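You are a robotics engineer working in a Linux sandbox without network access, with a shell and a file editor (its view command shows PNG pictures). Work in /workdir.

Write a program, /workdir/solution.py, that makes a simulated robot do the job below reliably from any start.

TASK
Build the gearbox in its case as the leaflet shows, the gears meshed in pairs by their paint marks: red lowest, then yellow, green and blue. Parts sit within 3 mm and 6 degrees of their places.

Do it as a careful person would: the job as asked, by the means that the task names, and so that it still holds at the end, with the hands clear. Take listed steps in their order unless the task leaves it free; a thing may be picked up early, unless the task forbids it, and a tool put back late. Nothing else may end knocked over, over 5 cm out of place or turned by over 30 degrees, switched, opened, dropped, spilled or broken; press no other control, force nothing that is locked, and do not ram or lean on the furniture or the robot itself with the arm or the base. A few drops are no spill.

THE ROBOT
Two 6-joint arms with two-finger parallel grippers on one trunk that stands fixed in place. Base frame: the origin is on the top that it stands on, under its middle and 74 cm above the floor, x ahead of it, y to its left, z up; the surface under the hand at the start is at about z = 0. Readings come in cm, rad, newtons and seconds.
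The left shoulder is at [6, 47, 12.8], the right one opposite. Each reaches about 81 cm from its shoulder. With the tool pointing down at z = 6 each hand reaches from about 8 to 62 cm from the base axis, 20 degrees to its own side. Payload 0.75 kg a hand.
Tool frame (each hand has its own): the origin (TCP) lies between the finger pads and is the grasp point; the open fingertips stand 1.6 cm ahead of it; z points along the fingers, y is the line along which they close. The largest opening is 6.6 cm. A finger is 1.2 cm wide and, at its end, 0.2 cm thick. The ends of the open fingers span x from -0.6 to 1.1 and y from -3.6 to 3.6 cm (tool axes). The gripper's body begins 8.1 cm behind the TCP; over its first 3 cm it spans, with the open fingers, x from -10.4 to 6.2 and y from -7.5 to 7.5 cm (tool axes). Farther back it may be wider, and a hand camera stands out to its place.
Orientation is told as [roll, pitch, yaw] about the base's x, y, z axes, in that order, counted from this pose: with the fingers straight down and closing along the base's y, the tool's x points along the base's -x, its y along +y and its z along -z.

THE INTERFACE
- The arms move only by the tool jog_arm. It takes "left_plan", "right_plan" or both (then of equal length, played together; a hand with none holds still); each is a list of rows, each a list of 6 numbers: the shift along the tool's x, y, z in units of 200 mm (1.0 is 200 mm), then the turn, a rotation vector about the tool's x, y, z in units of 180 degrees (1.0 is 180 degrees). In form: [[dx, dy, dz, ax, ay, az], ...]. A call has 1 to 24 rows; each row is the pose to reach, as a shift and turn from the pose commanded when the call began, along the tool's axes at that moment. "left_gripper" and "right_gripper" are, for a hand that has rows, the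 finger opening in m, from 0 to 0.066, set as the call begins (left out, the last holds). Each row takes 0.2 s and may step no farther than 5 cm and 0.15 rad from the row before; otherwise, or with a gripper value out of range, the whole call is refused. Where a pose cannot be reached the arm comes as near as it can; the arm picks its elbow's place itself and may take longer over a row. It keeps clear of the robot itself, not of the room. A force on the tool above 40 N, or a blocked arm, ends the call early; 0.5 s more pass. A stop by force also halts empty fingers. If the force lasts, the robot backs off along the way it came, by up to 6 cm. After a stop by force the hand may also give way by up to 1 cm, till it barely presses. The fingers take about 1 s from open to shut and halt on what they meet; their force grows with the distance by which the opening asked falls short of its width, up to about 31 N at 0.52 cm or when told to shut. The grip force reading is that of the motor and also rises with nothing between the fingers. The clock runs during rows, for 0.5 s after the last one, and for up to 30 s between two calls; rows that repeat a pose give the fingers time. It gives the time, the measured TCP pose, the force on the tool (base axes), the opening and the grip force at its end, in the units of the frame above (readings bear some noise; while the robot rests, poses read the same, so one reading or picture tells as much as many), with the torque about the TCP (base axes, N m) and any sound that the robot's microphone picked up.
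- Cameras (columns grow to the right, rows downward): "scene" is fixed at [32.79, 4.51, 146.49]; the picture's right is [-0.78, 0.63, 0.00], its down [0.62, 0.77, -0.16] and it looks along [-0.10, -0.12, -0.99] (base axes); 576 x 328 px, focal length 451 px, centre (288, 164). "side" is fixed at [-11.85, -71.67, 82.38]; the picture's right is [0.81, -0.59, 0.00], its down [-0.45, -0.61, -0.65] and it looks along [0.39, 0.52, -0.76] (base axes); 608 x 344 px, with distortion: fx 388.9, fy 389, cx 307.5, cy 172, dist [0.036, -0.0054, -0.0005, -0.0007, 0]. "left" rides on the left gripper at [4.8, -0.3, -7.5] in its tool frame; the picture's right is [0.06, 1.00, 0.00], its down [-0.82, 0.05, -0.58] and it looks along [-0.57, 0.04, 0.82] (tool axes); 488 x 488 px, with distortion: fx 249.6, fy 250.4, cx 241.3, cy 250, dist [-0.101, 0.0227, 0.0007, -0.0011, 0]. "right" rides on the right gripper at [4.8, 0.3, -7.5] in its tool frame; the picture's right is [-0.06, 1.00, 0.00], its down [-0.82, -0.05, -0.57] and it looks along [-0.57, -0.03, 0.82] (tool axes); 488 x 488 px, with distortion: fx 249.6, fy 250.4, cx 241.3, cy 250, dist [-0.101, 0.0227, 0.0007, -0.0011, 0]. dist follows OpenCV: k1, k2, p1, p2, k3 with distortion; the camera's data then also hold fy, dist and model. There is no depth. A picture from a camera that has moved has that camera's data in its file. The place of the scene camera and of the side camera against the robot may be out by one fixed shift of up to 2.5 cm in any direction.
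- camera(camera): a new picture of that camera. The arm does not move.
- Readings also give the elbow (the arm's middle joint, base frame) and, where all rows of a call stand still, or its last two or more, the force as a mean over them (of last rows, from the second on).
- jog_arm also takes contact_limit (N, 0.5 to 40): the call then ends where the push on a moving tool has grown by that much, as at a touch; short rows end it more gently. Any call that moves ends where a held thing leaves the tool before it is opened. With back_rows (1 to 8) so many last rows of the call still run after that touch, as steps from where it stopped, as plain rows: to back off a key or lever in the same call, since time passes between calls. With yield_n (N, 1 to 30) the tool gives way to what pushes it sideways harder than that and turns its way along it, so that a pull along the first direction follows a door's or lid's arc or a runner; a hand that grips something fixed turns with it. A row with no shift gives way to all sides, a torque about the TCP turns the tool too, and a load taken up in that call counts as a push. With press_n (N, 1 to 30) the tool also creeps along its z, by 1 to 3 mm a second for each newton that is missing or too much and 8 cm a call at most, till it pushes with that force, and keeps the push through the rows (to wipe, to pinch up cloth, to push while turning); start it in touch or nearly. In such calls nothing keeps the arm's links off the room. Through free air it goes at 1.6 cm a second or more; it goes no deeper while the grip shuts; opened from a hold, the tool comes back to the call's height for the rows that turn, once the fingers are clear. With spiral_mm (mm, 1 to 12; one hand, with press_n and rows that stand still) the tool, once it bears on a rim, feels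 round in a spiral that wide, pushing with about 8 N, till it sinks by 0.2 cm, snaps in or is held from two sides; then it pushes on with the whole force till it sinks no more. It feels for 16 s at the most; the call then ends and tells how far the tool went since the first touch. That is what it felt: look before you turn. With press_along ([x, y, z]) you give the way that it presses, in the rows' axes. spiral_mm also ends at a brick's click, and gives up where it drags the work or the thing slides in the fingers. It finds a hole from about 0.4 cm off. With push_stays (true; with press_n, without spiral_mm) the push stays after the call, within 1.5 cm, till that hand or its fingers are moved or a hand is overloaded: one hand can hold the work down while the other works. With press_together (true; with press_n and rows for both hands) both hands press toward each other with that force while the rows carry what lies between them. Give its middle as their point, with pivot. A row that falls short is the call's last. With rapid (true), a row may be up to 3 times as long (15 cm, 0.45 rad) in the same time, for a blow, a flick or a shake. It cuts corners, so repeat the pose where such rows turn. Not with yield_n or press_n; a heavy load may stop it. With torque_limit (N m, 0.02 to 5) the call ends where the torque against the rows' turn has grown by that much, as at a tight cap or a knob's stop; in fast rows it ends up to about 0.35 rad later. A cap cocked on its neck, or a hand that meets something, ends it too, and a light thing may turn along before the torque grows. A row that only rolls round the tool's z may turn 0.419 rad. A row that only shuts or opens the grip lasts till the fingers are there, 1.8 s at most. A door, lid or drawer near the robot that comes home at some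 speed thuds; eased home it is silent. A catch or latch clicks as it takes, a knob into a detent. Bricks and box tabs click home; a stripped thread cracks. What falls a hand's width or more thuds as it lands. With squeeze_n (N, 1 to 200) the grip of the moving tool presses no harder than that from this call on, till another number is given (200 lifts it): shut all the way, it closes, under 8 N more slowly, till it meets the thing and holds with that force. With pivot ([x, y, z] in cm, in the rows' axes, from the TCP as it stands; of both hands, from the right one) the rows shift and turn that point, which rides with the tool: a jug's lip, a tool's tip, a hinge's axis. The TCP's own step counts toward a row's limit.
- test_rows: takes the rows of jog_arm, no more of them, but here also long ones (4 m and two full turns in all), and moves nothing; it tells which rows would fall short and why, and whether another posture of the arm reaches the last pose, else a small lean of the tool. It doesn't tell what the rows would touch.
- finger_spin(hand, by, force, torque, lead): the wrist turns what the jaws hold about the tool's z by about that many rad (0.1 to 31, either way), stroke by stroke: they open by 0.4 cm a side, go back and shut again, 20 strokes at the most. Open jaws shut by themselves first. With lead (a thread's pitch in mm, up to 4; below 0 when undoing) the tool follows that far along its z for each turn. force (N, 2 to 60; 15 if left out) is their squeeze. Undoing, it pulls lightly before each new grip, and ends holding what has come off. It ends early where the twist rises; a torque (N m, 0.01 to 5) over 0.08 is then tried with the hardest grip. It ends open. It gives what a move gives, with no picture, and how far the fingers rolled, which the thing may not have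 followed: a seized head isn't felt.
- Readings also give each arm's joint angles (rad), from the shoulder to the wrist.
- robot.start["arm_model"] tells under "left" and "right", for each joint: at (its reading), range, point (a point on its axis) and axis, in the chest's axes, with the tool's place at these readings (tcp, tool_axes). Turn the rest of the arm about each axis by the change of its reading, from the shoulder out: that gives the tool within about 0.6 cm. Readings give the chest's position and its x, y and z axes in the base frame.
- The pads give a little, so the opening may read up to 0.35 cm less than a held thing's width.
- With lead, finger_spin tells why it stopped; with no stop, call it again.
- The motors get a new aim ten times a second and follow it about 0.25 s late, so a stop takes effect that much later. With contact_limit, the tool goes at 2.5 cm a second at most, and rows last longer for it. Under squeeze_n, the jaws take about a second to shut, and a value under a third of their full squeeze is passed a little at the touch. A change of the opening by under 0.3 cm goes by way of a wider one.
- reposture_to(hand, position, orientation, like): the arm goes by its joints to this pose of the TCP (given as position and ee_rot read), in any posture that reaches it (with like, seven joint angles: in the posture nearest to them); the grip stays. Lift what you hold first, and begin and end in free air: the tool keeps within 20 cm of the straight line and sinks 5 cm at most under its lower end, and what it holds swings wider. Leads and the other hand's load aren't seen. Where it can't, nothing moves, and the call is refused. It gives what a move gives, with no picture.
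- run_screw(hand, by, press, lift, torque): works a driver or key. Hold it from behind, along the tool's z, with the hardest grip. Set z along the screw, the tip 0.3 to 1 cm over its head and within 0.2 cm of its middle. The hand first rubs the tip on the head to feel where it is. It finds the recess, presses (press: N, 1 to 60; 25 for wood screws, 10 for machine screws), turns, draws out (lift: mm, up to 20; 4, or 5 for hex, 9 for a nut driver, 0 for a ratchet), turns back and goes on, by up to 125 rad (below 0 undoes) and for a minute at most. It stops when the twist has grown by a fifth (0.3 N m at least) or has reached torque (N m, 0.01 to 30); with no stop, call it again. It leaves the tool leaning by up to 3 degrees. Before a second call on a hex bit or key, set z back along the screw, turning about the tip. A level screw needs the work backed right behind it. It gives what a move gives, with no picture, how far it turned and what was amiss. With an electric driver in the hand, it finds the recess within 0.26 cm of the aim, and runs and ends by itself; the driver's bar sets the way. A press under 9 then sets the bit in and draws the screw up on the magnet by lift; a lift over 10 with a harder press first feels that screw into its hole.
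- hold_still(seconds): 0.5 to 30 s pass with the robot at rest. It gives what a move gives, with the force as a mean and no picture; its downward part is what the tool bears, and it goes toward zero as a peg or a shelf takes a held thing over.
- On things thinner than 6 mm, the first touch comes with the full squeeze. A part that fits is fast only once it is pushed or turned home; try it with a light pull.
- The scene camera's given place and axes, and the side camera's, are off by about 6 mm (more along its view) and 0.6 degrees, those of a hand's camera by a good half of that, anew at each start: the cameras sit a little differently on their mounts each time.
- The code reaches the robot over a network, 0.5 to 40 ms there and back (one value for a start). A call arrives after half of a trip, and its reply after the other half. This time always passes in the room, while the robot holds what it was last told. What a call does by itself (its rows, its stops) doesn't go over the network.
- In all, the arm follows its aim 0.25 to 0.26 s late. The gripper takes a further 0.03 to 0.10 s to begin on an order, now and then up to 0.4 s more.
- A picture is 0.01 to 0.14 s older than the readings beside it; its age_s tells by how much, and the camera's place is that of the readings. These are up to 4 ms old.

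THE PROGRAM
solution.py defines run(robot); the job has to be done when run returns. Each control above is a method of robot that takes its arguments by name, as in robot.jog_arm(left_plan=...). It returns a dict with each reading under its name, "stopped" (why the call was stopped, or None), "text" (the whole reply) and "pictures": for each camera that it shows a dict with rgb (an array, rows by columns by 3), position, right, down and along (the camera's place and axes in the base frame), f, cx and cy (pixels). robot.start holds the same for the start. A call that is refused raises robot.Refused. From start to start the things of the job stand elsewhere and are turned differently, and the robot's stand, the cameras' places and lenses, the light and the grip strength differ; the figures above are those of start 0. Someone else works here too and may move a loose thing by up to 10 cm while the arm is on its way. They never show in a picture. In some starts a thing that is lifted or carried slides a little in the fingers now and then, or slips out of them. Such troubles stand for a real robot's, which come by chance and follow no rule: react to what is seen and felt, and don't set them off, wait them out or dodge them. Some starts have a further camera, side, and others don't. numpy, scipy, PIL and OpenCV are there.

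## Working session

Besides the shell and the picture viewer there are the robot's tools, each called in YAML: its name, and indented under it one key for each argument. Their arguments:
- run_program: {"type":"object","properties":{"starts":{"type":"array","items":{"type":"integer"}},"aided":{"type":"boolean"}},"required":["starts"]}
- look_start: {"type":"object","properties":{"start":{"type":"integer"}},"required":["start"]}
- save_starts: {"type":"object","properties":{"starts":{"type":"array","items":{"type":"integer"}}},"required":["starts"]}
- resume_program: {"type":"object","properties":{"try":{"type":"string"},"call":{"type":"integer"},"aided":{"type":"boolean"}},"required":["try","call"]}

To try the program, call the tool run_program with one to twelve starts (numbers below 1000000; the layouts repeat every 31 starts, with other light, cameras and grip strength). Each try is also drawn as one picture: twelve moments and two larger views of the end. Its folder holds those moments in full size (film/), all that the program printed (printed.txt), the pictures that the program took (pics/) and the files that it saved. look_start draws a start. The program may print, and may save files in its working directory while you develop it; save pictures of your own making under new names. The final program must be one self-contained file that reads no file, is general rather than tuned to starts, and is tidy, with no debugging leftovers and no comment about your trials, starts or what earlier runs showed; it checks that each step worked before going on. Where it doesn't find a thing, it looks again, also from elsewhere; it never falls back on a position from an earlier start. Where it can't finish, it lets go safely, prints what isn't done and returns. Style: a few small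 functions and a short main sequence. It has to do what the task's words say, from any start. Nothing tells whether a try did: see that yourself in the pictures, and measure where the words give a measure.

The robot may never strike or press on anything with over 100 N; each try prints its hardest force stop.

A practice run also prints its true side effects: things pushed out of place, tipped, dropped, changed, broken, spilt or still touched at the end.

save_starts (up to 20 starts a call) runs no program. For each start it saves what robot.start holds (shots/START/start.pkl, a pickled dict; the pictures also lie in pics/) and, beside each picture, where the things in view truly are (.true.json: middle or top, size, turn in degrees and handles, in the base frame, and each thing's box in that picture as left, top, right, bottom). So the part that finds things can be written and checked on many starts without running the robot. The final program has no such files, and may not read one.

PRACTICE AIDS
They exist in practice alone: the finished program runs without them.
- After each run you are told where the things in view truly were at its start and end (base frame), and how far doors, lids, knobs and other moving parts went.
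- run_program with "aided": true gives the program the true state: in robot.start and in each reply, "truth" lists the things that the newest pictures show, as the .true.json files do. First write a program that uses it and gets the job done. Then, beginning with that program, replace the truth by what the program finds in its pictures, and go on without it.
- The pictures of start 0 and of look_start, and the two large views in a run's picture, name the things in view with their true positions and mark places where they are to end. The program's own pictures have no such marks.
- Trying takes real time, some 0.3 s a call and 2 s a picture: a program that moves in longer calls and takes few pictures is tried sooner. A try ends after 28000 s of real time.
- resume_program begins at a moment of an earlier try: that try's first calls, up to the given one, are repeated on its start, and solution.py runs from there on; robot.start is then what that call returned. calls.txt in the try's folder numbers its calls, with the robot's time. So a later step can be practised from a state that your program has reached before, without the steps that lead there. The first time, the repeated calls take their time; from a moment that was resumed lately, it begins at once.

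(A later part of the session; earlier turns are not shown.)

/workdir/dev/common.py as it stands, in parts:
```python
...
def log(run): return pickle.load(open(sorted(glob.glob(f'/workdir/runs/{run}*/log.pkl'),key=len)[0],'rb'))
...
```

```bash
cd /workdir/dev; cat src/70_bench.py src/80_work.py; cat spy.py wrap.py build.sh common.py
```

```text
# ---------------------------------------------------------------- the workplace

UNKNOWN_THINGS = column([0, 0], 200, 15)
CALIBRATION_VIEWS = ((0, 27), (0.9, 20), (1.8, 24), (2.7, 19), (0.2, 17), (-0.9, 24), (-1.8, 19), (-2.7, 22))
SURVEY_POSTS = np.array([(bearing, 21, 29, 0) for bearing in (-0.3, 0.3, 0.9, 1.5)]
                        + [(bearing, 37, 30, 0) for bearing in (1.35, 1.0, 0.65, 0.3, -0.05)]
                        + [(bearing, 49, 30, -0.22) for bearing in (0, 0.3, 0.55, 0.8, 1.1)])


class Bench:
    """The arms, and what is known of the things before them."""

    def __init__(self, robot):
        self.robot, self.arms = robot, [Arm(robot, side) for side in ("left", "right")]
        self.fixtures = [column([0, 0], 6, 100)]
        self.fixtures += [column(arm.shoulder, *size) for arm in self.arms for size in ((11.5, 8.2), (9.5, 19))]
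        self.case, self.places, self.holders, self.built = None, {}, {}, []

    def home(self, part):
        return self.case @ flat(*part.axis, z=part.seat)

    def obstacles(self, but=None):
        found = self.fixtures + ([] if self.places else [UNKNOWN_THINGS])
        for part, pose in self.holders.items():
            found.append(column(pose[:3, 3], part.holder.radius, part.holder.top))
        for part, pose in self.places.items():
            sideways = norm(pose[:2, 2])
            for x, y, top, radius in part.solids if part is not but else ():
                ends = apply(pose, [[x, y, z] for z in np.linspace(top, 0, int(1 + sideways * top / 2))])
                found += [column(end, radius, end[2] + sideways * radius) for end in ends]
        return found

    def park(self, arm):
        rest = post(arm, 0.1, 26, 24)
        if norm((arm.pose - rest)[:3, 3]) > 3:
            travel(arm, rest, self.obstacles())

    def go(self, arm, goal):
        """Takes an arm to a pose, once the other is out of its way."""
        self.park(self.arms[arm is self.arms[0]])
        travel(arm, goal, self.obstacles())


def calibrate(bench):
    """Finds the case and, by looking at it from many sides, where the hands and their cameras truly are."""
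    for arm in bench.arms:
        bench.park(arm)
    scene = View(bench.robot.camera(camera="scene")["pictures"]["scene"])
    rough = search_outline(scene, polygon(RIM, RIM_TOP, 0.3), [35, 0], 40, 0.3, np.arange(-np.pi, np.pi, 0.08))[1]
    case, sightings = None, []
    for arm in sorted(bench.arms, key=lambda arm: norm(arm.shoulder - rough[:3, 3])):
        for roll, distance in CALIBRATION_VIEWS:
            middle = apply(rough if case is None else case, [1, 0, RIM_TOP])
            bench.go(arm, viewpoint(arm, middle, distance, bench.obstacles(), heading(middle - arm.shoulder) + roll, spread=2))
            view = arm.look()
            pose, points, holes = match_bolt_holes(dark_holes(view, middle, 18), case)
            if len(points) >= (7 if case is None else 5):
                sightings.append(Sighting(view, points, view.project(holes)))
                case, = adjust(bench.arms, [(pose if case is None else case, sightings)], 5)
    views = [sighting.view for sighting in sightings]
    if min(sum(view.arm is arm for view in views) for arm in bench.arms) < 4:
        raise Trouble("the case was not found")
    for reach in (3, 1.5):
        case, = adjust(bench.arms, [(case, [Match(view, case, CASE_OUTLINE, reach, GREY, 8) for view in views])], 0.4)
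    for arm in bench.arms:
        arm.white = white_of([view for view in views if view.arm is arm], case)
    bench.case = case
    bench.fixtures += [wall(case)] + [column(clamp, 1.3, clamp[2]) for clamp in apply(case, CLAMPS)]


def look_around(bench):
    """Pictures of the whole table, each time from somewhat different places."""
    views = []
    for arm in bench.arms:
        arm.grip(6.6)
        for place in SURVEY_POSTS + chance.uniform(-1, 1, 4) * [0.08, 1, 0, 0]:
            bench.go(arm, post(arm, *place))
            views.append(arm.look())
    return views


def take_stock(bench, views):
    """Notes where the parts lie that are not built in yet."""
    loose = find_parts(views, [part for part in PARTS + [SPARE_BLOCK] if part not in bench.built])
    bench.places = {**loose, **{part: bench.home(part) for part in bench.built}}
    bench.holders.update({part: pose for part, pose in loose.items() if part.holder})


@dataclass
class Move:
    """A way to carry a part: the arm, its grasp in the part's frame, and the pose in which the part ends."""
    cost: float
    arm: Arm
    grasp: np.ndarray
    goal: np.ndarray


def opening(part):
    return min(2 * part.radius + 1.2, 6.6)


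def best_move(bench, part, place, goal, rise):
    """The least cramped move from a place to a goal; a round part may turn about the upright on its way."""
    corner = 0.5 * (np.cos(LEANS) + np.abs(np.sin(LEANS)) - 1)
    pinches = shift((part.pinch + corner)[:, None] * Z) @ hand(0, LEANS) @ shift(-PINCH)
    grips = np.array([flat(*grip) for grip in part.grips])
    turns_freely = part is not PLATE and goal[2, 2] > 0.9
    ends = turn(2, YAWS) if turns_freely else grips
    linked = np.zeros((len(grips), len(ends))) if turns_freely else np.where(np.eye(len(grips)), 0, np.inf)
    picks, puts, obstacles = place @ grips[:, None] @ pinches, goal @ ends[:, None] @ pinches, bench.obstacles(part)
    moves = []
    for arm in bench.arms:
        pick = pose_costs(arm, picks, hand_points(opening(part)), obstacles, rise=3.5) + 5 * np.abs(picks[..., 2, 1])
        put = pose_costs(arm, puts, hand_points(2 * part.radius + 0.7), obstacles, rise=rise)
        first, last = arm.inverse(picks)[:, None, :, 5], arm.inverse(puts)[..., 5]
        cost = pick[:, None] + put + linked[..., None] + 2 * LEANS ** 2 + 0.1 * (np.abs(first) + np.abs(first - last))
        grip, end, lean = cheapest(cost)
        moves.append(Move(cost.min(), arm, grips[grip] @ pinches[lean], goal @ ends[end] @ inv(grips[grip])))
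    return min(moves, key=lambda move: move.cost)


def free_spots(bench, part, count):
    """Some poses on the table, within both arms' reach, where the part has room."""
    spots = shift(chance.uniform([12, -25, 0], [42, 25, 0], (400, 3))) @ turn(2, chance.uniform(-np.pi, np.pi, 400))
    room = gaps(spots, part.points(), bench.obstacles(part) + [column(bench.case[:3, 3], 10, 9)])[:, 1:].min(1)
    return spots[np.argsort(-np.minimum(room, 4))[:count]]


def plan(bench, part):
    """The move that takes a part home, or else to a place from where it can be taken home; and whether it goes home."""
    place, home, rise = bench.places[part], bench.home(part), part.entry - part.seat + 1.3
    direct = best_move(bench, part, place, home, rise)
    options = [(direct.cost, direct)]
    for spot in free_spots(bench, part, 30) if direct.cost > 7 and not part.holder else ():
        relay = best_move(bench, part, place, spot, 3.5)
        options.append((4 + relay.cost + best_move(bench, part, spot, home, rise).cost, relay))
    cost, move = min(options, key=lambda option: option[0])
    if np.isinf(cost):
        raise Trouble("no hand can take it to its place")
    return move, move is direct


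# ---------------------------------------------------------------- handling

SEEN = 0.42
FEELING_OFFSETS = np.vstack([np.zeros(3), 0.3 * spokes(6)])


def locate(view, part, pose, reach, more_faces=()):
    """Corrects a part's pose within the level plane; returns its likeness too."""
    frame = shift(pose[:3, 3])
    spread = [reach, reach, 0, 0, 0, 0.12 if part is PLATE else 0]
    return best_pose([view], [*part.faces, *more_faces], frame, spread, inv(frame) @ pose)


def check_hold(arm):
    """Measures how the part lies in the fingers now, as it may have slid."""
    part = arm.part
    if abs(arm.width + 0.08 - 2 * part.radius) > 0.4:
        raise Trouble("it is not in the fingers")
    view = arm.look()
    steady, pose = locate(view, part, view.tool @ arm.held, 0.4)
    slid, other = best_pose([view], part.faces, view.tool @ shift(PINCH), [1, 0.1, 1, 0, 0.3, 0],
                            shift(-PINCH) @ inv(view.tool) @ pose, tries=300)
    if max(steady, slid) < SEEN:
        raise Trouble("it is not to be seen in the fingers")
    arm.held = inv(view.tool) @ (other if slid > steady + 0.1 else pose)


def close_on(bench, arm, part):
    arm.grip(0)
    arm.part, arm.held = part, inv(arm.pose) @ bench.places.pop(part)
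    check_hold(arm)


def pick(bench, part, move):
    arm, place = move.arm, bench.places[part]
    bench.go(arm, raised(arm, place @ move.grasp, 5))
    arm.grip(opening(part))
    likeness, place = locate(arm.look(), part, place, 1.2, part.holder.faces[:1] if part.holder is BLOCK else ())
    if likeness < SEEN:
        raise Trouble("it is no longer where it was")
    bench.places[part] = place
    arm.line(shift(3.5 * Z) @ place @ move.grasp)
    arm.approach(place @ move.grasp, PINCH, [0.15, 0.15, 0.1 if part.height < 1.2 else 0.2])
    close_on(bench, arm, part)
    arm.line(shift(3.5 * Z) @ arm.pose, 0.9)


def sink(arm, floor, patience):
    """Lowers the held part, jiggling and twisting it where it catches; returns the height its foot got to."""
    start, base = (arm.pose @ arm.held)[:3, 3], arm.forward(arm.aim + arm.offsets)
    height, aimed, jiggles = start[2], start[2], 0
    while height > floor + 0.2:
        jiggles = jiggles + 1 if height - aimed > 0.5 else 0
        if jiggles > (patience if height < start[2] - 0.8 else min(patience, 1)):
            break
        target = height - 0.9 if jiggles else max(aimed - 1.2, floor - 0.4)
        share = np.linspace(0, 1, 17 if jiggles else 5)[1:]
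        stir = 0.25 * jiggles * np.sin(np.pi * share) * np.exp(4j * np.pi * share)
        swing = (0.02 if arm.part is PLATE else 0.1) * jiggles * np.sin(2 * np.pi * share)
        places = np.c_[start[0] + stir.real, start[1] + stir.imag, aimed + (target - aimed) * share]
        arm.send(arm.inverse(shift(places) @ turn(2, swing) @ shift(-start) @ base) - arm.offsets)
        height, aimed = (arm.pose @ arm.held)[2, 3], target
    arm.send([arm.motors + arm.sag])
    return height


def let_go(bench, arm, place):
    bench.places[arm.part] = place
    arm.part = None
    arm.grip(arm.width + 0.8)


def set_down(bench, arm, goal):
    bench.go(arm, raised(arm, goal @ inv(arm.held), 3.5))
    arm.line(shift(0.8 * Z) @ goal @ inv(arm.held))
    sink(arm, goal[2, 3] - 0.2, 0)
    let_go(bench, arm, goal)
    arm.line(shift(3.5 * Z) @ arm.pose)


def fit(bench, part, move):
    """Feels the held part onto its shaft or into its pocket, lets go and sees that it is home."""
    arm, hover = move.arm, shift((part.entry - part.seat + 0.3) * Z) @ move.goal
    bench.go(arm, raised(arm, hover @ inv(arm.held), 2.5))
    for offset in FEELING_OFFSETS:
        check_hold(arm)
        arm.approach(shift(offset) @ hover @ inv(arm.held), arm.held[:3, 3], [0.08, 0.08, 0.25])
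        home = sink(arm, part.seat, 3) < part.seat + 0.4
        if home:
            let_go(bench, arm, arm.pose @ arm.held)
            likeness, seen = locate(arm.look(), part, move.goal, 0.6)
            home = likeness > SEEN and norm((seen - move.goal)[:3, 3]) < 0.45
            if not home:
                close_on(bench, arm, part)
        arm.line(shift((part.entry + 1.2 - (arm.pose @ arm.held)[2, 3]) * Z) @ arm.pose)
        if home:
            bench.places[part] = move.goal
            bench.built.append(part)
            return
    raise Trouble("it does not go home")


def empty_hands(bench):
    """Puts down whatever a hand still holds."""
    for arm in bench.arms:
        if arm.part and arm.width < 0.5:
            arm.part = None
        if arm.part:
            spots = free_spots(bench, arm.part, 200)
            costs = pose_costs(arm, spots @ inv(arm.held), hand_points(6.6), bench.obstacles(), least=-0.3, rise=3.5)
            set_down(bench, arm, spots[costs.argmin()])


def install(bench, part):
    for _ in range(5):
        try:
            if part not in bench.places:
                take_stock(bench, look_around(bench))
            if part not in bench.places:
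                raise Trouble("it is nowhere to be seen")
            move, goes_home = plan(bench, part)
            pick(bench, part, move)
            if goes_home:
                return fit(bench, part, move)
            set_down(bench, move.arm, move.goal)
        except Trouble as trouble:
            print(f"The {part.name}: {trouble}.")
            empty_hands(bench)
            bench.places.pop(part, None)
    raise Trouble(f"the {part.name} could not be fitted")


def run(robot):
    bench = Bench(robot)
    try:
        calibrate(bench)
        views = look_around(bench)
        bench.fixtures.append(tent(find_leaflet(views, bench.case)[1]))
        take_stock(bench, views)
        for part in PARTS:
            install(bench, part)
        print("The gearbox is built.")
    except Trouble as trouble:
        print(f"Stopped, as {trouble}. Not built in:", ", ".join(part.name for part in PARTS if part not in bench.built))
    for arm in bench.arms:
        bench.park(arm)


# ---- development logging (wrappers only)
def _ab(n): return ''.join(w[0] for w in n.replace('marked ', '').split())
_S = dict(bench=None, part=None, stage='')
def _say(*a): print(f"[{ROBOT.n} {getattr(ROBOT, 'last', {}).get('clock', 0):.0f}s]", *a)
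def _true(part=None):
    t = ROBOT.truth((part or _S['part']).name)
    return f"T{t['centre']} tilt {t['tilt']} z{t['foot_top_z']}" if t else ''
def _spy(name, after=None, before=None, owner=None, stage=None):
    f = getattr(owner, name) if owner else globals()[name]
    def g(*a, **k):
        old = _S['stage']; _S['stage'] = stage or old
        if before: before(*a, **k)
        try: r = f(*a, **k)
        finally: _S['stage'] = old
        if after: after(r, *a, **k)
        return r
    setattr(owner, name, g) if owner else globals().__setitem__(name, g)
def _state():
    b = _S['bench']
    return dict(case=b.case, arms=[dict(offsets=a.offsets.copy(), mount_error=a.mount_error.copy(), white=a.white, sag=a.sag.copy(), aim=a.aim.copy(), held=a.held) for a in b.arms],
                places={p.name: q for p, q in b.places.items()}, holders={p.name: q for p, q in b.holders.items()}, built=[p.name for p in b.built], leaflet=_S.get('leaflet'))
def _install(b, p):
    _S.update(part=p, bench=b); ROBOT.tag(begin=p.name, state=_state()); _say('=====', p.name, _true())
_spy('calibrate', lambda r, b: _say('case', b.case[:2, 3]), lambda b: _S.update(bench=b), stage='case')
_spy('look_around', stage='survey'); _spy('pick', stage='hover'); _spy('close_on', stage='closed'); _spy('fit', stage='fit')
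_spy('find_leaflet', lambda r, *a: (_S.update(leaflet=r[1]), _say('leaflet', round(r[0], 2))))
_spy('look', lambda r, arm: ROBOT.tag(tag=_S['stage'] if arm.part or _S['stage'] != 'fit' else 'after', part=_S['part'] and _S['part'].name, state=_state()), owner=Arm)
_spy('install', lambda r, b, p: _say('DONE', _ab(p.name), _true()), _install)
_spy('take_stock', lambda r, b, *a: _say('stock; off:', [(_ab(p.name), b.places[p][:3, 3] if p in b.places else None) for p in PARTS if p not in b.places or ROBOT.truth(p.name) and norm(b.places[p][:2, 3] - ROBOT.truth(p.name)['centre'][:2]) > (4.5 if p is PLATE else 1.8)]))
_spy('plan', lambda r, *a: _say('plan', r[0].arm.side, 'lean %.1f roll %.1f cost %.1f' % (np.arcsin(r[0].grasp[2, 0]), r[0].arm.inverse(r[0].goal @ r[0].grasp)[5], r[0].cost), 'home' if r[1] else 'RELAY'))
def _bp(r, views, faces, frame, spread, inner=np.eye(4), tries=0):
    if _S['stage'] in ('hover', 'closed', 'fit'): print('      see', _S['stage'], round(r[0], 2), between(frame, r[1] @ inv(inner))[np.array(spread) > 0])
_spy('best_pose', _bp)
_spy('approach', lambda r, arm, goal, point, within: _say('  approach', ROBOT.n - _S['n'] - 1, apply(arm.pose, point) - apply(goal, point), _true()), lambda *a: _S.update(n=ROBOT.n), Arm)
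_spy('grip', lambda r, arm, w: w == 0 and _say('  closed', arm.width, _true()), owner=Arm)
_spy('sink', lambda r, arm, floor, *a: _say('  sink', ''.join('j' if len(l['kw'][arm.side + '_plan']) > 9 else '.' for l in ROBOT.log[_S['n'] - ROBOT.n:-1]), 'above seat %.2f' % (r - floor), _true()), lambda *a: _S.update(n=ROBOT.n))


class Logged:
    def __init__(s, robot):
        s.robot, s.start, s.Refused, s.log, s.n = robot, robot.start, robot.Refused, [dict(call='start', r=robot.start)], 0
    def __getattr__(s, name):
        def call(**kw):
            r = getattr(s.robot, name)(**kw); s.n += 1
            s.log.append(dict(call=name, kw=kw, r=r))
            if name != 'camera': s.last = r
            return r
        return call
    def tag(s, **kw): s.log[-1].update(kw)
    def truth(s, name):
        for l in s.log[::-1]:
            for t in l['r'].get('truth', []):
                if t['name'] == name: return t
_run = run
def run(robot):
    import pickle
    global ROBOT
    np.set_printoptions(precision=2, suppress=True, linewidth=200)
    ROBOT = Logged(robot)
    import contextlib
    try:
        with open('out.txt', 'w') as f, contextlib.redirect_stdout(f): _run(ROBOT)
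    finally: pickle.dump(ROBOT.log, open('log.pkl', 'wb'))
#!/bin/bash
# build.sh [experiment.py]: library (+ experiment) + logging wrapper -> solution.py; library alone -> dev/sol.py
cd /workdir/dev; cat src/*.py > sol.py; cat sol.py $@ wrap.py > ../solution.py; python3 -c "import ast;ast.parse(open('/workdir/solution.py').read())"
import json,glob,pickle,numpy as np
def truth(s):
    T={}
    for f in glob.glob(f'/workdir/shots/{s}/pics/*.true.json'):
        for t in json.load(open(f))['things']:
            T[t['name']]=t
    return T
def start(s): return pickle.load(open(f'/workdir/shots/{s}/start.pkl','rb'))
import cv2
np.set_printoptions(precision=3,suppress=True,linewidth=200)
def proj(p,X):
    d=np.asarray(X,float)-p['position']; z=d@p['along']; x=(d@p['right'])/z; y=(d@p['down'])/z
    k=p.get('dist',np.zeros(5)); r=x*x+y*y; g=1+k[0]*r+k[1]*r*r
    x,y=x*g+2*k[2]*x*y+k[3]*(r+2*x*x),y*g+k[2]*(r+2*y*y)+2*k[3]*x*y
    return np.stack([p['cx']+p['f']*x,p['cy']+p.get('fy',p['f'])*y],-1)
def log(run): return pickle.load(open(sorted(glob.glob(f'/workdir/runs/{run}*/log.pkl'),key=len)[0],'rb'))
def mont(ims,cols,out='/workdir/pics/a.png',labels=None):
    h=max(i.shape[0] for i in ims);w=max(i.shape[1] for i in ims)
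    ims=[cv2.copyMakeBorder(np.ascontiguousarray(i),0,h-i.shape[0],0,w-i.shape[1],0) for i in ims]
    if labels is not None:
        for i,l in zip(ims,labels): cv2.putText(i,str(l),(2,12),0,0.45,(255,255,0),1)
    while len(ims)%cols: ims.append(np.zeros_like(ims[0]))
    cv2.imwrite(out,np.vstack([np.hstack(ims[i:i+cols]) for i in range(0,len(ims),cols)])[...,::-1])
def crop(im,u,half,sc):
    M=np.array([[sc,0,-(u[0]-half)*sc],[0,sc,-(u[1]-half)*sc]],float)
    return cv2.warpAffine(im,M,(int(2*half*sc),)*2,flags=cv2.INTER_CUBIC)
def plot(panels,out='/workdir/pics/a.png',W=1500,H=190):
    ims=[]
    for name,ys in panels:
        im=np.full((H,W,3),255,np.uint8); lo=min(np.nanmin(y) for y in ys); hi=max(np.nanmax(y) for y in ys)+1e-9; n=max(len(y) for y in ys)
        fy=lambda v:int(H-8-(v-lo)/(hi-lo)*(H-16)); fx=lambda k:int(45+k*(W-55)/n)
        st=10**np.floor(np.log10((hi-lo)/3)); st*= 1 if (hi-lo)/st<9 else 2 if (hi-lo)/st<18 else 5
        for v in np.arange(np.ceil(lo/st)*st,hi,st): cv2.line(im,(40,fy(v)),(W,fy(v)),(220,220,220)); cv2.putText(im,f'{v:.3g}',(0,fy(v)+4),0,0.4,(0,0,0))
        for k in range(0,n,10): cv2.line(im,(fx(k),0),(fx(k),H),(220,220,220)); cv2.putText(im,str(k),(fx(k),H-2),0,0.3,(0,0,0))
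        for y,c in zip(ys,[(200,0,0),(0,120,255),(0,160,0),(160,0,160)]):
            p=np.array([(fx(k),fy(v)) for k,v in enumerate(y) if np.isfinite(v)]); cv2.polylines(im,[p],False,c)
            for u in p: cv2.circle(im,tuple(map(int,u)),2,c,-1)
        cv2.putText(im,name,(50,14),0,0.5,(0,0,0)); cv2.line(im,(0,0),(W,0),(0,0,0)); ims.append(im)
    cv2.imwrite(out,np.vstack(ims))
```

```bash
cd /workdir/runs; wc -l 014_*/out.txt; head -70 014_start31/out.txt | cut -c1-170
```

```text
  123 014_start31/out.txt
   90 014_start32/out.txt
   94 014_start34/out.txt
  216 014_start38/out.txt
   45 014_start39/out.txt
  128 014_start45/out.txt
   37 014_start47/out.txt
   66 014_start50/out.txt
   14 014_start52/out.txt
  243 014_start57/out.txt
  115 014_start59/out.txt
  125 014_start61/out.txt
 1296 total
[37 68s] case [31.37 -9.57]
[97 132s] leaflet 0.5
[97 132s] stock; off: [('rog', None), ('gog', None)]
[97 132s] ===== small ball bearing T[20.1, 4.8, 0.6] tilt 0 z[0.0, 1.1]
[97 132s] plan right lean -0.1 roll 0.2 cost 0.1 home
      see hover 0.96 [-0.19 -1.16]
[105 171s]   approach 3 [-0.03  0.07 -0.07] T[20.1, 4.8, 0.6] tilt 0 z[0.0, 1.1]
[106 173s]   closed 3.38 T[19.7, 4.8, 0.6] tilt 0 z[0.0, 1.1]
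      see closed 0.86 [-0.2   0.05]
      see closed 0.89 [ 0.05  0.02 -0.08 -0.04]
      see fit 0.86 [-0.02  0.01]
      see fit 0.89 [ 0.13  0.01 -0.24  0.01]
[115 184s]   approach 4 [-0.04  0.    0.  ] T[31.6, -7.5, 5.6] tilt 1 z[5.0, 6.1]
[118 190s]   sink .j above seat 0.55 T[31.7, -7.1, 5.3] tilt 0 z[4.7, 5.8]
      see fit 0.85 [ 0.03 -0.  ]
      see fit 0.87 [ 0.13  0.03 -0.21  0.01]
[125 197s]   approach 4 [ 0.11 -0.08  0.03] T[32.0, -7.6, 5.6] tilt 1 z[5.0, 6.2]
[128 202s]   sink .j above seat 0.54 T[32.2, -7.2, 5.3] tilt 1 z[4.7, 5.9]
      see fit 0.86 [-0.01 -0.01]
      see fit 0.88 [ 0.16  0.03 -0.28  0.03]
[134 208s]   approach 3 [ 0. -0.  0.] T[31.8, -7.2, 5.6] tilt 1 z[5.0, 6.2]
[137 214s]   sink .j above seat 0.51 T[31.9, -6.9, 5.3] tilt 0 z[4.7, 5.8]
      see fit 0.85 [0. 0.]
      see fit 0.87 [ 0.14  0.03 -0.25  0.02]
[142 218s]   approach 2 [-0.07 -0.02 -0.01] T[31.4, -7.2, 5.6] tilt 1 z[5.0, 6.2]
[145 224s]   sink .j above seat 0.52 T[31.6, -6.7, 5.3] tilt 0 z[4.7, 5.8]
      see fit 0.84 [0.01 0.01]
      see fit 0.86 [ 0.14  0.02 -0.25  0.02]
[150 228s]   approach 2 [ 0.04 -0.07 -0.04] T[31.4, -7.5, 5.6] tilt 2 z[5.0, 6.2]
[153 233s]   sink .j above seat 0.52 T[31.5, -7.0, 5.3] tilt 0 z[4.7, 5.8]
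      see fit 0.85 [-0.01  0.01]
      see fit 0.88 [ 0.14  0.01 -0.25  0.02]
[158 238s]   approach 2 [-0.07  0.02 -0.04] T[31.4, -7.7, 5.6] tilt 2 z[5.0, 6.2]
[161 243s]   sink .j above seat 0.50 T[31.6, -7.2, 5.3] tilt 0 z[4.7, 5.8]
      see fit 0.84 [ 0.02 -0.01]
      see fit 0.87 [ 0.15  0.02 -0.27  0.02]
[167 249s]   approach 3 [-0.02 -0.04 -0.04] T[31.8, -7.8, 5.6] tilt 1 z[5.0, 6.2]
[170 255s]   sink .j above seat 0.57 T[31.8, -7.5, 5.3] tilt 0 z[4.8, 5.9]
The small ball bearing: it does not go home.
[176 266s]   sink . above seat 0.09 T[13.0, -13.1, 0.6] tilt 2 z[0.0, 1.2]
[239 328s] stock; off: [('rog', None)]
[239 328s] plan right lean -0.0 roll -0.0 cost 0.0 home
      see hover 0.2 [0.94 0.66]
The small ball bearing: it is no longer where it was.
[302 419s] stock; off: [('rog', None), ('gig', array([ 13.41, -22.74,   0.  ])), ('gog', array([25.73, 22.52,  0.  ]))]
[302 419s] plan right lean -0.0 roll -0.0 cost 0.0 home
      see hover 0.95 [-0.29 -1.39]
[309 458s]   approach 2 [-0.05 -0.02 -0.02] T[13.0, -13.1, 0.6] tilt 0 z[0.0, 1.1]
[310 459s]   closed 3.38 T[12.7, -13.0, 0.6] tilt 0 z[0.0, 1.1]
      see closed 0.89 [-0.15 -0.03]
      see closed 0.89 [-0.07 -0.01  0.13 -0.09]
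      see fit 0.89 [-0.09 -0.11]
      see fit 0.9 [-0.16 -0.03  0.28 -0.07]
[317 468s]   approach 2 [-0.    0.06  0.16] T[31.9, -7.2, 5.3] tilt 3 z[4.6, 6.0]
[320 474s]   sink .j above seat 0.93 T[32.0, -6.7, 5.3] tilt 1 z[4.7, 5.8]
      see fit 0.87 [0.01 0.02]
      see fit 0.89 [-0.13 -0.03  0.25 -0.01]
[326 479s]   approach 3 [ 0.04 -0.06  0.08] T[32.2, -7.4, 5.3] tilt 1 z[4.7, 5.9]
[329 485s]   sink .j above seat 0.89 T[32.3, -7.0, 5.3] tilt 1 z[4.7, 5.8]
      see fit 0.86 [-0. -0.]
      see fit 0.88 [-0.08 -0.02  0.14 -0.  ]
[336 492s]   approach 4 [-0.12  0.05  0.05] T[31.9, -7.0, 5.3] tilt 0 z[4.7, 5.8]
[339 498s]   sink .j above seat 0.92 T[32.1, -6.5, 5.3] tilt 0 z[4.7, 5.8]
      see fit 0.86 [0.01 0.01]
      see fit 0.89 [-0.1  -0.03  0.19 -0.01]
[344 502s]   approach 2 [-0.02  0.01  0.07] T[31.7, -7.1, 5.3] tilt 2 z[4.7, 5.9]
[347 508s]   sink .j above seat 0.86 T[31.8, -6.7, 5.3] tilt 0 z[4.7, 5.8]
      see fit 0.88 [0.01 0.01]
      see fit 0.89 [-0.16 -0.04  0.28 -0.06]
[352 512s]   approach 2 [0.   0.04 0.03] T[31.5, -7.3, 5.3] tilt 2 z[4.7, 5.9]
```

```bash
cd /workdir/dev; cat tagged.py calls.py; cat x4.py | head -120; cat x_fit.py | head -60
```

```text
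from common import *; import sys
L=log(sys.argv[1]); tags=sys.argv[2].split(','); a,b=(int(sys.argv[3]),int(sys.argv[4])) if len(sys.argv)>4 else (0,9999)
ims=[];lab=[]
for i,l in enumerate(L):
    if l['call']=='camera' and (l.get('tag') in tags or tags==['all']) and a<=i<=b:
        p=list(l['r']['pictures'].values())[0]; ims.append(p['rgb'][:400,44:444]); lab.append(f"{i} {l.get('tag')} {l.get('part','')}")
mont(ims[:20],5,labels=lab)
from common import *; import sys
L=log(sys.argv[1])
for i in range(int(sys.argv[2]),min(int(sys.argv[3])+1,len(L))):
    l=L[i]; r=l['r']
    if l['call']=='camera': print(i,'camera',l['kw'],l.get('tag')); continue
    kw=dict(l['kw']); s='left' if 'left_plan' in kw else 'right'; p=np.array(kw.pop(s+'_plan',[[0]*6]))
    print(i,r['clock'],s,len(p),p[-1,:3]*20,kw,'->',np.array(r[s+'_position']),'F',r[s+'_wrist_force'],'w',r[s+'_width'],[x[:150] for x in r['text'].split('\n') if not x.startswith(('left_','right_','chest','clock','left joints','right joints','stops so'))])

def run(robot):
    arms, case0 = setup(robot)
    for arm in arms: park(arm, fixtures(arms) + [column([0, 0], 200, 14.5)])
    robot.camera(camera='scene')
    jobs = [('small ball bearing', 0, INPUT_AXIS, 0.95, BOSS_TOP, POCKET_FLOOR), ('large ball bearing', 1, OUTPUT_AXIS, 0.95, BOSS_TOP, POCKET_FLOOR),
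            ('input shaft', 0, INPUT_AXIS, 10.7, 5.2, 1), ('output shaft', 1, OUTPUT_AXIS, 9.5, 5.2, 1),
            ('red marked input gear', 0, INPUT_AXIS, 0.8, None, 5.2), ('red marked output gear', 1, OUTPUT_AXIS, 0.8, None, 5.2)]
    for name, k, axis, gz, entry, seat in jobs:
        arm = arms[k]; t = ROBOT.truth(name); obst = true_obstacles(arms, case0, [name]); radius = t['size'][0] / 2
        P = flat(*np.add(t['centre'][:2], [(0.05, 0.28), (0.22, 0.29)][k]), z=t['foot_top_z'][0]); opening = min(2 * radius + 1.4, 6.6)
        if entry is None: entry = ROBOT.truth(['input shaft', 'output shaft'][k])['foot_top_z'][1]
        G = lambda P: shift(P[:3, 3] + gz * Z) @ hand(heading(P[:3, 3] - arm.shoulder), 0.12 if norm((P0[:3, 3] - arm.shoulder)[:2]) < 19 else 0.0) @ shift(-PINCH)
        P0 = P
        arm.grip(opening, 1)
        travel(arm, shift(5 * Z) @ G(P), obst)
        if name in RINGS:
            v = arm.look(); robot.tag(tag='before', part=name)
            P, n, e = ring_pose(v, name, P, (0, 1)); print('seen', P[:3, 3], n, e)
        arm.line(shift(0.9 * Z) @ G(P), 1.5); approach(arm, G(P), PINCH, 0.15); tell('down', name, arm)
        arm.grip(0, 1); held = inv(arm.pose) @ P; held[1, 3] = 0; print('held0', held[:3, 3], arm.width)
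        arm.line(shift(4 * Z) @ arm.pose, 1.0)
        Q = case0 @ flat(*axis, z=entry)
        travel(arm, shift(2 * Z) @ G(Q), obst, apply(held, radius * spokes(8)))
        v = arm.look(); robot.tag(tag='over', part=name)
        if name in RINGS:
            p, n, e = ring_pose(v, name, v.tool @ held, (0, 1, 2, 3, 4)); held = inv(v.tool) @ p; print('held', held[:3, 3], np.degrees(held[:2, 2]), n, e)
        point = held[:3, 3]; F = G(Q); F = shift(Q[:3, 3] - apply(F, point)) @ F
        def show(w):
            t = ROBOT.truth(name); print(f'  [{robot.n}]', w, 'rel', (apply(arm.pose, point) - Q[:3, 3]) @ F[:3, :3], 'lag', (arm.forward(arm.aim) - arm.forward(arm.motors))[:3, 3], 'F', arm.force, 'true', t['centre'], t['tilt'], t['yaw'], t['foot_top_z'])
        approach(arm, shift(0.3 * Z) @ F, point, 0.07); show('hover')
        nudge(arm, [-0.2 * i * Z for i in range(1, 6)]); show('touch')
        for w in range(12):
            z = arm.pose[2, 3]
            wiggle(arm, 0.35, 0.3 if w < 1 else 1.0, n=16 if w < 1 else 8); show('wiggle')
            if z - arm.pose[2, 3] < 0.15: break
        arm.send([arm.motors + arm.sag] * 2); show('relaxed')
        arm.grip(arm.width + 0.7, 1); show('opened')
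        arm.line(shift((max(entry + 3 - arm.pose[2, 3], 0) + 4) * Z) @ arm.pose, 1.5); arm.look(); robot.tag(tag='after', part=name); show('left')
        for s in ('input shaft', 'output shaft'): print('     ', ROBOT.truth(s))
        park(arm, true_obstacles(arms, case0))

TINTS = dict(red=(1, -0.8, -0.2), yellow=(0.4, 0.6, -1), green=(-0.8, 1, -0.2), blue=(-0.8, -0.2, 1))
def band(inner, outer, z, centre=(0, 0)):
    return np.vstack([circle([*centre, z], inner, 36), circle([*centre, z], outer, 36, -1)])
def refine(view, pose, outline, tint, free, reaches=(6, 3, 2)):
    for reach in reaches:
        m = Match(view, pose, outline, reach, np.float32(tint), 6)
        basis = np.eye(6)[list(free)]
        if len(m.points) < 10: return pose, 0, 9
        x = robust_fit(lambda v: m.misfit(pose @ twist(v @ basis)), np.zeros(len(free)), reach / 4)
        pose = pose @ twist(x @ basis)
    return pose, len(m.points), np.median(np.abs(m.misfit(pose)))
def seek(view, pose, inner, outer, z, tint, half=1.5):
    image, places = view.from_above(apply(pose, [0, 0, z]), half + outer, 0.05)
    score = np.nanmean(around(blur(image @ np.float32(tint), 1.5), (inner + outer) / 2 / 0.05, 16), 0)
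    score[norm(places - apply(pose, [0, 0, z]), axis=-1) > half] = np.nan
    p = places.reshape(-1, 3)[np.nanargmax(score)]
    return shift(p - apply(pose, [0, 0, z])) @ pose
RINGS = {'small ball bearing': (1.07, 1.41, 1.1, 'red'), 'large ball bearing': (1.175, 1.67, 1.1, 'red'), 'small shaft washer': (0.73, 1.365, 0.2, 'yellow'), 'large shaft washer': (0.84, 1.45, 0.2, 'yellow')}
for c in TINTS:
    RINGS[f'{c} marked input gear'] = (0.92, 1.25, 1.7, c); RINGS[f'{c} marked output gear'] = (0.96, 1.25, 1.7, c)
def ring_pose(view, name, pose, free):
    a, b, z, c = RINGS[name]
    return refine(view, seek(view, pose, a, b, z, TINTS[c]), band(a, b, z), TINTS[c], free, (3, 2))
def nudge(arm, offsets, **kw):
    base = arm.forward(arm.aim)
    return arm.send([arm.inverse(shift(o) @ base) for o in offsets], **kw)
def settle(arm, point, target, within, tries=8):
    for k in range(tries):
        miss = target - apply(arm.pose, point)
        if norm(miss[:2]) < within and abs(miss[2]) < 0.12: break
        nudge(arm, [miss * (1 if k < 2 else 1.3)])
    return k
def approach(arm, goal, point, within, tries=4):
    q, above = arm.inverse(goal), arm.inverse(shift(0.9 * Z) @ goal)
    back = above - np.where(q > above - 1e-4, 1, -1) * 0.007; out = []
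    for k in range(tries):
        arm.follow([back, back, (back + q) / 2, q])
        miss = (apply(arm.pose, point) - apply(goal, point)) @ goal[:3, :3]; out.append(miss)
        if norm(miss[:2]) < within and abs(miss[2]) < 0.2: break
    print('  approach', *out)
def wiggle(arm, amp, down, roll=0.0, n=16):
    a = np.arange(1, n + 1) * 2 * np.pi / 8; r = amp * np.sin(np.arange(1, n + 1) / n * np.pi); base = arm.forward(arm.aim)
    return arm.send([arm.inverse(shift([r[k] * np.cos(a[k]), r[k] * np.sin(a[k]), -down * (k + 1) / n]) @ base) for k in range(n)])
```

```bash
cd /workdir/dev; cat > d1.py <<'E'
from common import *
import sys
for s in (31,32,34,38,39,45,47,50,52,57,59,61):
    L=log(f'014_start{s}')
    T={}
    for i,l in enumerate(L):
        for t in l['r'].get('truth',[]): T[t['name']]=t
        if 'begin' in l: break
    st=l['state']
    cn=[n for n in T if 'case' in n][0]
    print(s,'case',st['case'][:2,3]-T[cn]['centre'][:2], 'yaw',round(np.degrees(np.arctan2(st['case'][1,0],st['case'][0,0])),1),T[cn]['yaw'])
    for a in st['arms']: print('   ',a['offsets'],a['mount_error'])
    print('   ',' '.join(f"{''.join(w[0] for w in n.replace('marked ','').split())}({(p[0,3]-T[n]['centre'][0]):.1f},{(p[1,3]-T[n]['centre'][1]):.1f})" for n,p in st['places'].items() if n in T))
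E
python3 d1.py
```

```text
Traceback (most recent call last):
  File "/workdir/dev/d1.py", line 10, in <module>
    cn=[n for n in T if 'case' in n][0]
       ~~~~~~~~~~~~~~~~~~~~~~~~~~~~~^^^
IndexError: list index out of range
```

```bash
cd /workdir/runs; for s in 32 34 38 39 45 47 50 52 57 59 61; do echo == $s; head -16 014_start$s/out.txt | cut -c1-150; done
```

```text
== 32
[39 73s] case [35.83  3.31]
[99 134s] leaflet 0.36
[99 134s] stock; off: [('sbb', array([30.74, 25.93,  0.  ])), ('lbb', array([ 52.24, -35.59,   0.  ])), ('os', array([ 47.42, -19.55,   0.4 ])), ('rig
[99 134s] ===== small ball bearing T[30.7, 28.1, 0.6] tilt 0 z[0.0, 1.1]
[99 134s] plan left lean -0.0 roll -0.1 cost 0.1 home
      see hover 0.98 [-0.75  1.  ]
[108 177s]   approach 3 [ 0.    0.04 -0.07] T[30.3, 27.8, 0.6] tilt 0 z[0.0, 1.1]
[109 178s]   closed 3.39 T[30.3, 27.9, 0.6] tilt 0 z[0.0, 1.1]
      see closed 0.92 [-0.22  0.03]
      see closed 0.93 [-0.    0.   -0.02 -0.04]
      see fit 0.91 [0. 0.]
      see fit 0.93 [-0.07  0.01  0.11 -0.09]
[118 189s]   approach 4 [-0.02 -0.04  0.04] T[36.7, 6.3, 5.4] tilt 1 z[4.8, 6.0]
[121 195s]   sink .j above seat 0.76 T[36.9, 6.1, 5.3] tilt 1 z[4.7, 5.8]
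      see fit 0.92 [ 0.02 -0.02]
      see fit 0.92 [ 0.04 -0.   -0.07 -0.  ]
== 34
[40 72s] case [41.23 10.31]
[100 130s] leaflet 0.4
[100 130s] stock; off: [('rog', array([ 15.24, -24.47,   0.  ])), ('yog', array([ 31.69, -22.57,   0.  ])), ('gig', array([29.46, 32.38,  0.  ])), ('b
[100 130s] ===== small ball bearing T[25.3, 11.9, 0.6] tilt 0 z[0.0, 1.1]
[100 130s] plan left lean -0.0 roll -0.1 cost 0.0 home
      see hover 0.96 [1.3  0.15]
[107 172s]   approach 1 [-0.05 -0.05 -0.03] T[25.3, 11.9, 0.6] tilt 0 z[0.0, 1.1]
[108 173s]   closed 3.4 T[25.2, 11.9, 0.6] tilt 0 z[0.0, 1.1]
      see closed 0.89 [ 0.17 -0.2 ]
      see closed 0.93 [ 0.15 -0.01 -0.29  0.02]
      see fit 0.89 [0. 0.]
      see fit 0.92 [ 0.15 -0.01 -0.27  0.01]
[116 183s]   approach 3 [-0.04  0.01 -0.02] T[41.1, 12.0, 5.5] tilt 0 z[5.0, 6.1]
[119 188s]   sink .j above seat 0.52 T[41.4, 11.9, 5.3] tilt 0 z[4.7, 5.8]
      see fit 0.9 [ 0. -0.]
      see fit 0.92 [ 0.16 -0.01 -0.31  0.05]
== 38
[38 69s] case [36.8   5.29]
[98 127s] leaflet 0.27
[98 127s] stock; off: [('rog', None), ('gig', None), ('bog', None)]
[98 127s] ===== small ball bearing T[17.7, 11.6, 0.6] tilt 0 z[0.0, 1.1]
[98 127s] plan left lean -0.0 roll 0.0 cost 0.1 home
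      see hover 0.97 [1.01 1.33]
[107 172s]   approach 3 [0.04 0.11 0.02] T[17.7, 11.6, 0.6] tilt 0 z[0.0, 1.1]
[108 173s]   closed 3.39 T[17.7, 11.6, 0.6] tilt 0 z[0.0, 1.1]
      see closed 0.91 [ 0.2  -0.09]
      see closed 0.92 [-0.16  0.    0.29 -0.05]
      see fit 0.91 [-0.  0.]
      see fit 0.92 [-0.14 -0.01  0.26 -0.04]
[115 182s]   approach 2 [ 0.07  0.02 -0.02] T[36.6, 7.1, 5.5] tilt 0 z[4.9, 6.0]
[118 187s]   sink .j above seat 0.49 T[37.0, 7.0, 5.2] tilt 4 z[4.5, 5.9]
      see fit 0.92 [0.   0.01]
      see fit 0.93 [-0.06 -0.01  0.12 -0.06]
== 39
[39 71s] case [41.41  0.77]
[99 128s] leaflet 0.43
[99 128s] stock; off: [('sbb', array([ 46.25, -44.27,   0.  ])), ('lbb', array([20.88, 44.52,  0.  ])), ('rog', array([ 20.95, -32.68,   0.  ])), ('go
[99 128s] ===== small ball bearing T[21.4, 43.8, 0.6] tilt 0 z[0.0, 1.1]
[99 128s] plan right lean -0.3 roll 0.1 cost 0.4 home
      see hover 0.18 [ 1.03 -1.23]
The small ball bearing: it is no longer where it was.
[162 219s] stock; off: [('rog', array([ 21.01, -32.64,   0.  ])), ('gog', None), ('lsw', array([ 28.87, -30.37,   1.4 ])), ('bp', array([ 56.  , -22.6
[162 219s] plan left lean 0.3 roll 1.7 cost 0.5 home
      see hover 0.74 [ 0.31 -0.63]
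[169 256s]   approach 1 [-0.01 -0.13 -0.02] T[21.4, 43.8, 0.6] tilt 0 z[0.0, 1.1]
[170 257s]   closed 3.34 T[21.4, 43.7, 0.6] tilt 0 z[0.0, 1.1]
      see closed 0.56 [ 0.1  -0.05]
      see closed 0.89 [ 0.41  0.06 -0.77  0.01]
      see fit 0.83 [-0.02  0.01]
      see fit 0.82 [ 0.08  0.01 -0.05  0.06]
== 45
[39 69s] case [ 37.92 -10.32]
[99 131s] leaflet 0.3
[99 131s] stock; off: [('rig', array([37.01,  3.74,  0.  ])), ('gog', array([ 21.84, -16.3 ,   0.  ])), ('lsw', array([ 37.25, -51.21,   1.4 ]))]
[99 131s] ===== small ball bearing T[57.9, 25.5, 0.6] tilt 0 z[0.0, 1.1]
[99 131s] plan left lean -0.4 roll -0.2 cost 0.7 home
      see hover 0.92 [0.82 0.74]
[106 173s]   approach 1 [-0.06 -0.01 -0.08] T[57.9, 25.5, 0.6] tilt 0 z[0.0, 1.1]
[107 174s]   closed 3.38 T[58.0, 25.3, 0.6] tilt 0 z[0.0, 1.1]
      see closed 0.7 [-0.19 -0.16]
      see closed 0.88 [-0.27  0.02  0.52  0.  ]
      see fit 0.92 [-0.01  0.02]
      see fit 0.92 [-0.05 -0.01  0.1  -0.01]
[117 189s]   approach 4 [-0.28 -0.13  0.06] T[37.6, -8.5, 5.9] tilt 0 z[5.3, 6.4]
[120 195s]   sink .j above seat 0.27 T[38.1, -8.6, 5.3] tilt 1 z[4.7, 5.8]
      see fit 0.88 [ 0.42 -0.48]
[123 198s]   closed 3.38 T[38.1, -8.6, 5.3] tilt 0 z[4.7, 5.8]
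== 47
[38 65s] case [39.75  0.21]
[98 126s] leaflet 0.3
[98 126s] stock; off: [('lbb', array([ 32.56, -33.38,   0.  ])), ('os', array([ 50.15, -18.42,   0.4 ])), ('rig', array([29.69, 12.24,  0.  ])), ('rog
[98 126s] ===== small ball bearing T[34.7, 28.0, 0.6] tilt 0 z[0.0, 1.1]
[98 126s] plan left lean -0.1 roll 0.2 cost 0.2 home
      see hover 0.83 [0.65 0.65]
[105 166s]   approach 1 [-0.07  0.07 -0.05] T[34.7, 28.0, 0.6] tilt 0 z[0.0, 1.1]
[106 168s]   closed 3.4 T[34.5, 27.8, 0.6] tilt 0 z[0.0, 1.1]
      see closed 0.57 [-0.09  0.1 ]
      see closed 0.92 [-0.37 -0.01  0.73  0.02]
      see fit 0.94 [ 0.01 -0.01]
      see fit 0.95 [-0.06  0.02  0.17 -0.03]
[115 179s]   approach 4 [-0.17  0.13 -0.35] T[40.4, 2.9, 5.8] tilt 2 z[5.2, 6.4]
[117 181s]   sink . above seat -0.02 T[40.4, 3.0, 5.3] tilt 1 z[4.7, 5.9]
      see fit 0.95 [-0.16  0.29]
[120 184s] DONE sbb T[40.4, 3.0, 5.3] tilt 0 z[4.7, 5.8]
== 50
[37 65s] case [32.2  -1.61]
[97 127s] leaflet 0.39
[97 127s] stock; off: [('sbb', array([11.79, 13.82,  0.  ])), ('rig', array([39.89,  9.89,  0.  ])), ('rog', None), ('yog', array([ 54.08, -33.27,   0
[97 127s] ===== small ball bearing T[12.6, 15.7, 0.6] tilt 0 z[0.0, 1.1]
[97 127s] plan left lean -0.0 roll 0.0 cost 0.1 home
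      see hover 0.97 [-0.02  0.56]
[106 172s]   approach 3 [-0.04 -0.05 -0.06] T[11.4, 15.4, 0.8] tilt 4 z[0.2, 1.5]
[107 172s]   closed 3.36 T[11.8, 15.6, 0.6] tilt 0 z[0.0, 1.1]
      see closed 0.83 [-0.7   0.07]
      see closed 0.85 [-0.12  0.01  0.23 -0.07]
      see fit 0.84 [-0.03  0.01]
      see fit 0.84 [-0.1   0.03  0.17 -0.06]
[116 184s]   approach 4 [-0.01  0.19 -0.26] T[32.6, 1.9, 5.3] tilt 0 z[4.7, 5.8]
[119 190s]   sink .j above seat 0.61 T[32.7, 1.9, 5.2] tilt 1 z[4.6, 5.9]
      see fit 0.84 [-0.  0.]
      see fit 0.84 [-0.13  0.02  0.22 -0.09]
== 52
[36 65s] case [27.94 -0.84]
[96 126s] leaflet 0.29
[96 126s] stock; off: [('sbb', array([35.33, 45.44,  0.  ])), ('os', array([ 40.62, -17.67,   0.4 ])), ('yog', array([ 20.89, -20.43,   0.  ])), ('gog
[96 126s] ===== small ball bearing T[33.8, 46.4, 0.6] tilt 0 z[0.0, 1.1]
[96 126s] plan left lean -0.0 roll 0.0 cost 0.0 home
      see hover 0.57 [-0.31  0.96]
[103 166s]   approach 1 [-0.08 -0.04 -0.04] T[33.8, 46.4, 0.6] tilt 0 z[0.0, 1.1]
[104 167s]   closed 3.4 T[33.8, 45.9, 0.6] tilt 1 z[0.0, 1.2]
      see closed 0.36 [-0.05 -0.45]
      see closed 0.86 [ 0.25 -0.09 -1.01 -0.08]
      see fit 0.86 [0.01 0.  ]
      see fit 0.86 [ 0.06 -0.   -0.05  0.03]
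The small ball bearing: the left arm was stopped (stopped in row 4 (left hand): the force on the tool passed its limit at 41 N (the readings are from 
Stopped, as the left arm was stopped (stopped in row 13 (left hand): the force on the tool passed its limit at 40 N (the readings are from after the s
== 57
[39 70s] case [41.69  1.47]
[99 129s] leaflet 0.34
[99 129s] stock; off: [('is', array([57.43, 21.43,  0.4 ])), ('rig', array([23.86,  3.1 ,  0.  ])), ('gog', array([ 28.41, -14.67,   0.  ])), ('bog', 
[99 129s] ===== small ball bearing T[53.0, 48.5, 0.6] tilt 0 z[0.0, 1.1]
[99 129s] plan left lean -0.1 roll -0.0 cost 0.1 home
      see hover 0.08 [-0.58  0.17]
The small ball bearing: it is no longer where it was.
[162 222s] stock; off: [('lbb', array([ 50.51, -48.08,   0.  ])), ('os', array([ 46.82, -19.67,   0.4 ])), ('is', array([56.91, 21.93,  0.4 ])), ('rig
[162 222s] plan left lean 0.3 roll -1.8 cost 0.7 home
      see hover 0.95 [ 0.46 -0.25]
[169 264s]   approach 1 [ 0.06 -0.06  0.02] T[52.1, 38.8, 0.6] tilt 0 z[0.0, 1.1]
[170 265s]   closed 3.4 T[51.7, 38.9, 0.6] tilt 0 z[0.0, 1.1]
      see closed 0.84 [-0.27  0.02]
      see closed 0.9 [-0.17  0.01  0.31 -0.06]
      see fit 0.84 [0. 0.]
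      see fit 0.91 [-0.18  0.01  0.33 -0.05]
== 59
[39 68s] case [ 31.93 -14.9 ]
[99 132s] leaflet 0.39
[99 132s] stock; off: []
[99 132s] ===== small ball bearing T[11.2, 18.1, 0.6] tilt 0 z[0.0, 1.1]
[99 132s] plan right lean -0.4 roll -0.1 cost 0.7 home
      see hover 0.75 [0.58 0.71]
[108 173s]   approach 4 [0.18 0.16 1.01] T[11.2, 18.1, 0.6] tilt 0 z[0.0, 1.1]
[109 174s]   closed 3.26 T[10.5, 18.3, 0.6] tilt 0 z[0.0, 1.1]
      see closed 0.43 [-0.53  0.69]
      see closed 0.84 [ 0.28  0.1  -0.61 -0.05]
      see fit 0.81 [-0.02 -0.03]
      see fit 0.84 [ 0.19  0.04 -0.45  0.04]
[116 184s]   approach 2 [-0.08  0.01  0.02] T[31.5, -13.7, 5.6] tilt 1 z[5.0, 6.2]
[119 190s]   sink .j above seat 0.42 T[31.9, -13.2, 5.2] tilt 5 z[4.4, 6.0]
      see fit 0.67 [0.02 0.04]
      see fit 0.82 [ 0.1  -0.   -0.32  0.13]
== 61
[36 68s] case [26.53  1.12]
[96 132s] leaflet 0.44
[96 132s] stock; off: [('rig', array([17.78, 12.28,  0.  ])), ('ssw', array([ 33.15, -40.43,   1.4 ])), ('lsw', array([29.63, 42.37,  1.4 ]))]
[96 132s] ===== small ball bearing T[19.1, 42.2, 0.6] tilt 0 z[0.0, 1.1]
[96 132s] plan left lean 0.5 roll -1.0 cost 1.5 home
      see hover 0.97 [0.97 0.33]
[106 177s]   approach 4 [ 0.1  -0.05  0.08] T[19.1, 42.2, 0.6] tilt 0 z[0.0, 1.1]
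[107 178s]   closed 3.38 T[18.8, 41.6, 0.6] tilt 0 z[0.0, 1.1]
      see closed 0.88 [ 0.03 -0.68]
      see closed 0.94 [ 0.05 -0.06 -0.14  0.03]
The small ball bearing: the left arm was stopped (stopped in row 9 (left hand): the held thing left the tool; the commanded pose is now the measured o
[169 236s] stock; off: [('lbb', array([ 6.84, -9.94,  0.  ])), ('rig', array([17.71, 12.1 ,  0.  ])), ('rog', None), ('gig', array([19.39, 24.2 ,  0. 
The small ball bearing: no hand can take it to its place.
[229 323s] stock; off: [('rig', array([17.85, 12.19,  0.  ])), ('rog', None), ('yig', array([14.94,  5.05,  0.  ])), ('gig', array([19.53, 24.28,  0. 
[229 323s] plan left lean 0.5 roll 1.0 cost 1.8 home
      see hover 0.96 [1.01 0.72]
```

```bash
cd /workdir/dev; sed -i "s/if 'case' in n/if 'housing' in n or 'case' in n or 'gearbox' in n/" d1.py; python3 - <<'E'
from common import *
L=log('014_start31')
print({t['name'] for l in L for t in l['r'].get('truth',[])})
print(L[5]['r']['text'])
E
cat cache.py
```

```text
{'bearing plate', 'red marked output gear', 'large shaft washer', 'large ball bearing', 'blue marked output gear', 'green marked input gear', 'green marked output gear', 'input shaft', 'red marked input gear', 'yellow marked input gear', 'yellow marked output gear', 'output shaft', 'selector drum', 'small shaft washer', 'small ball bearing', 'blue marked input gear'}
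taken
from offcal import *; import os
def cached(run):
    """Calibrated views of a run (calibration cached)."""
    f=f'/tmp/w/cal_{run}.pkl'
    if not os.path.exists(f):
        L,arms,views,case,ms=cal(run); pickle.dump(([(a.offsets,a.mount_error) for a in arms],case),open(f,'wb'))
    L,arms,views=load(run); c,case=pickle.load(open(f,'rb'))
    for a,(o,m) in zip(arms,c): a.offsets,a.mount_error=o,m
    for v in views: v.locate()
    for a in arms: a.white=S.white_of([v for v in views if v.arm is a and v.tag=='case'],case)
    T={t['name']:t for v in views[::-1] for t in v.truth or []}
    return L,arms,views,case,T
RUNS=[f'013_start{n}' for n in (0,2,5,8,12,14,16,20,23,26,29,30)]+[f'007_start{n}' for n in (3,21,24,28)]
```

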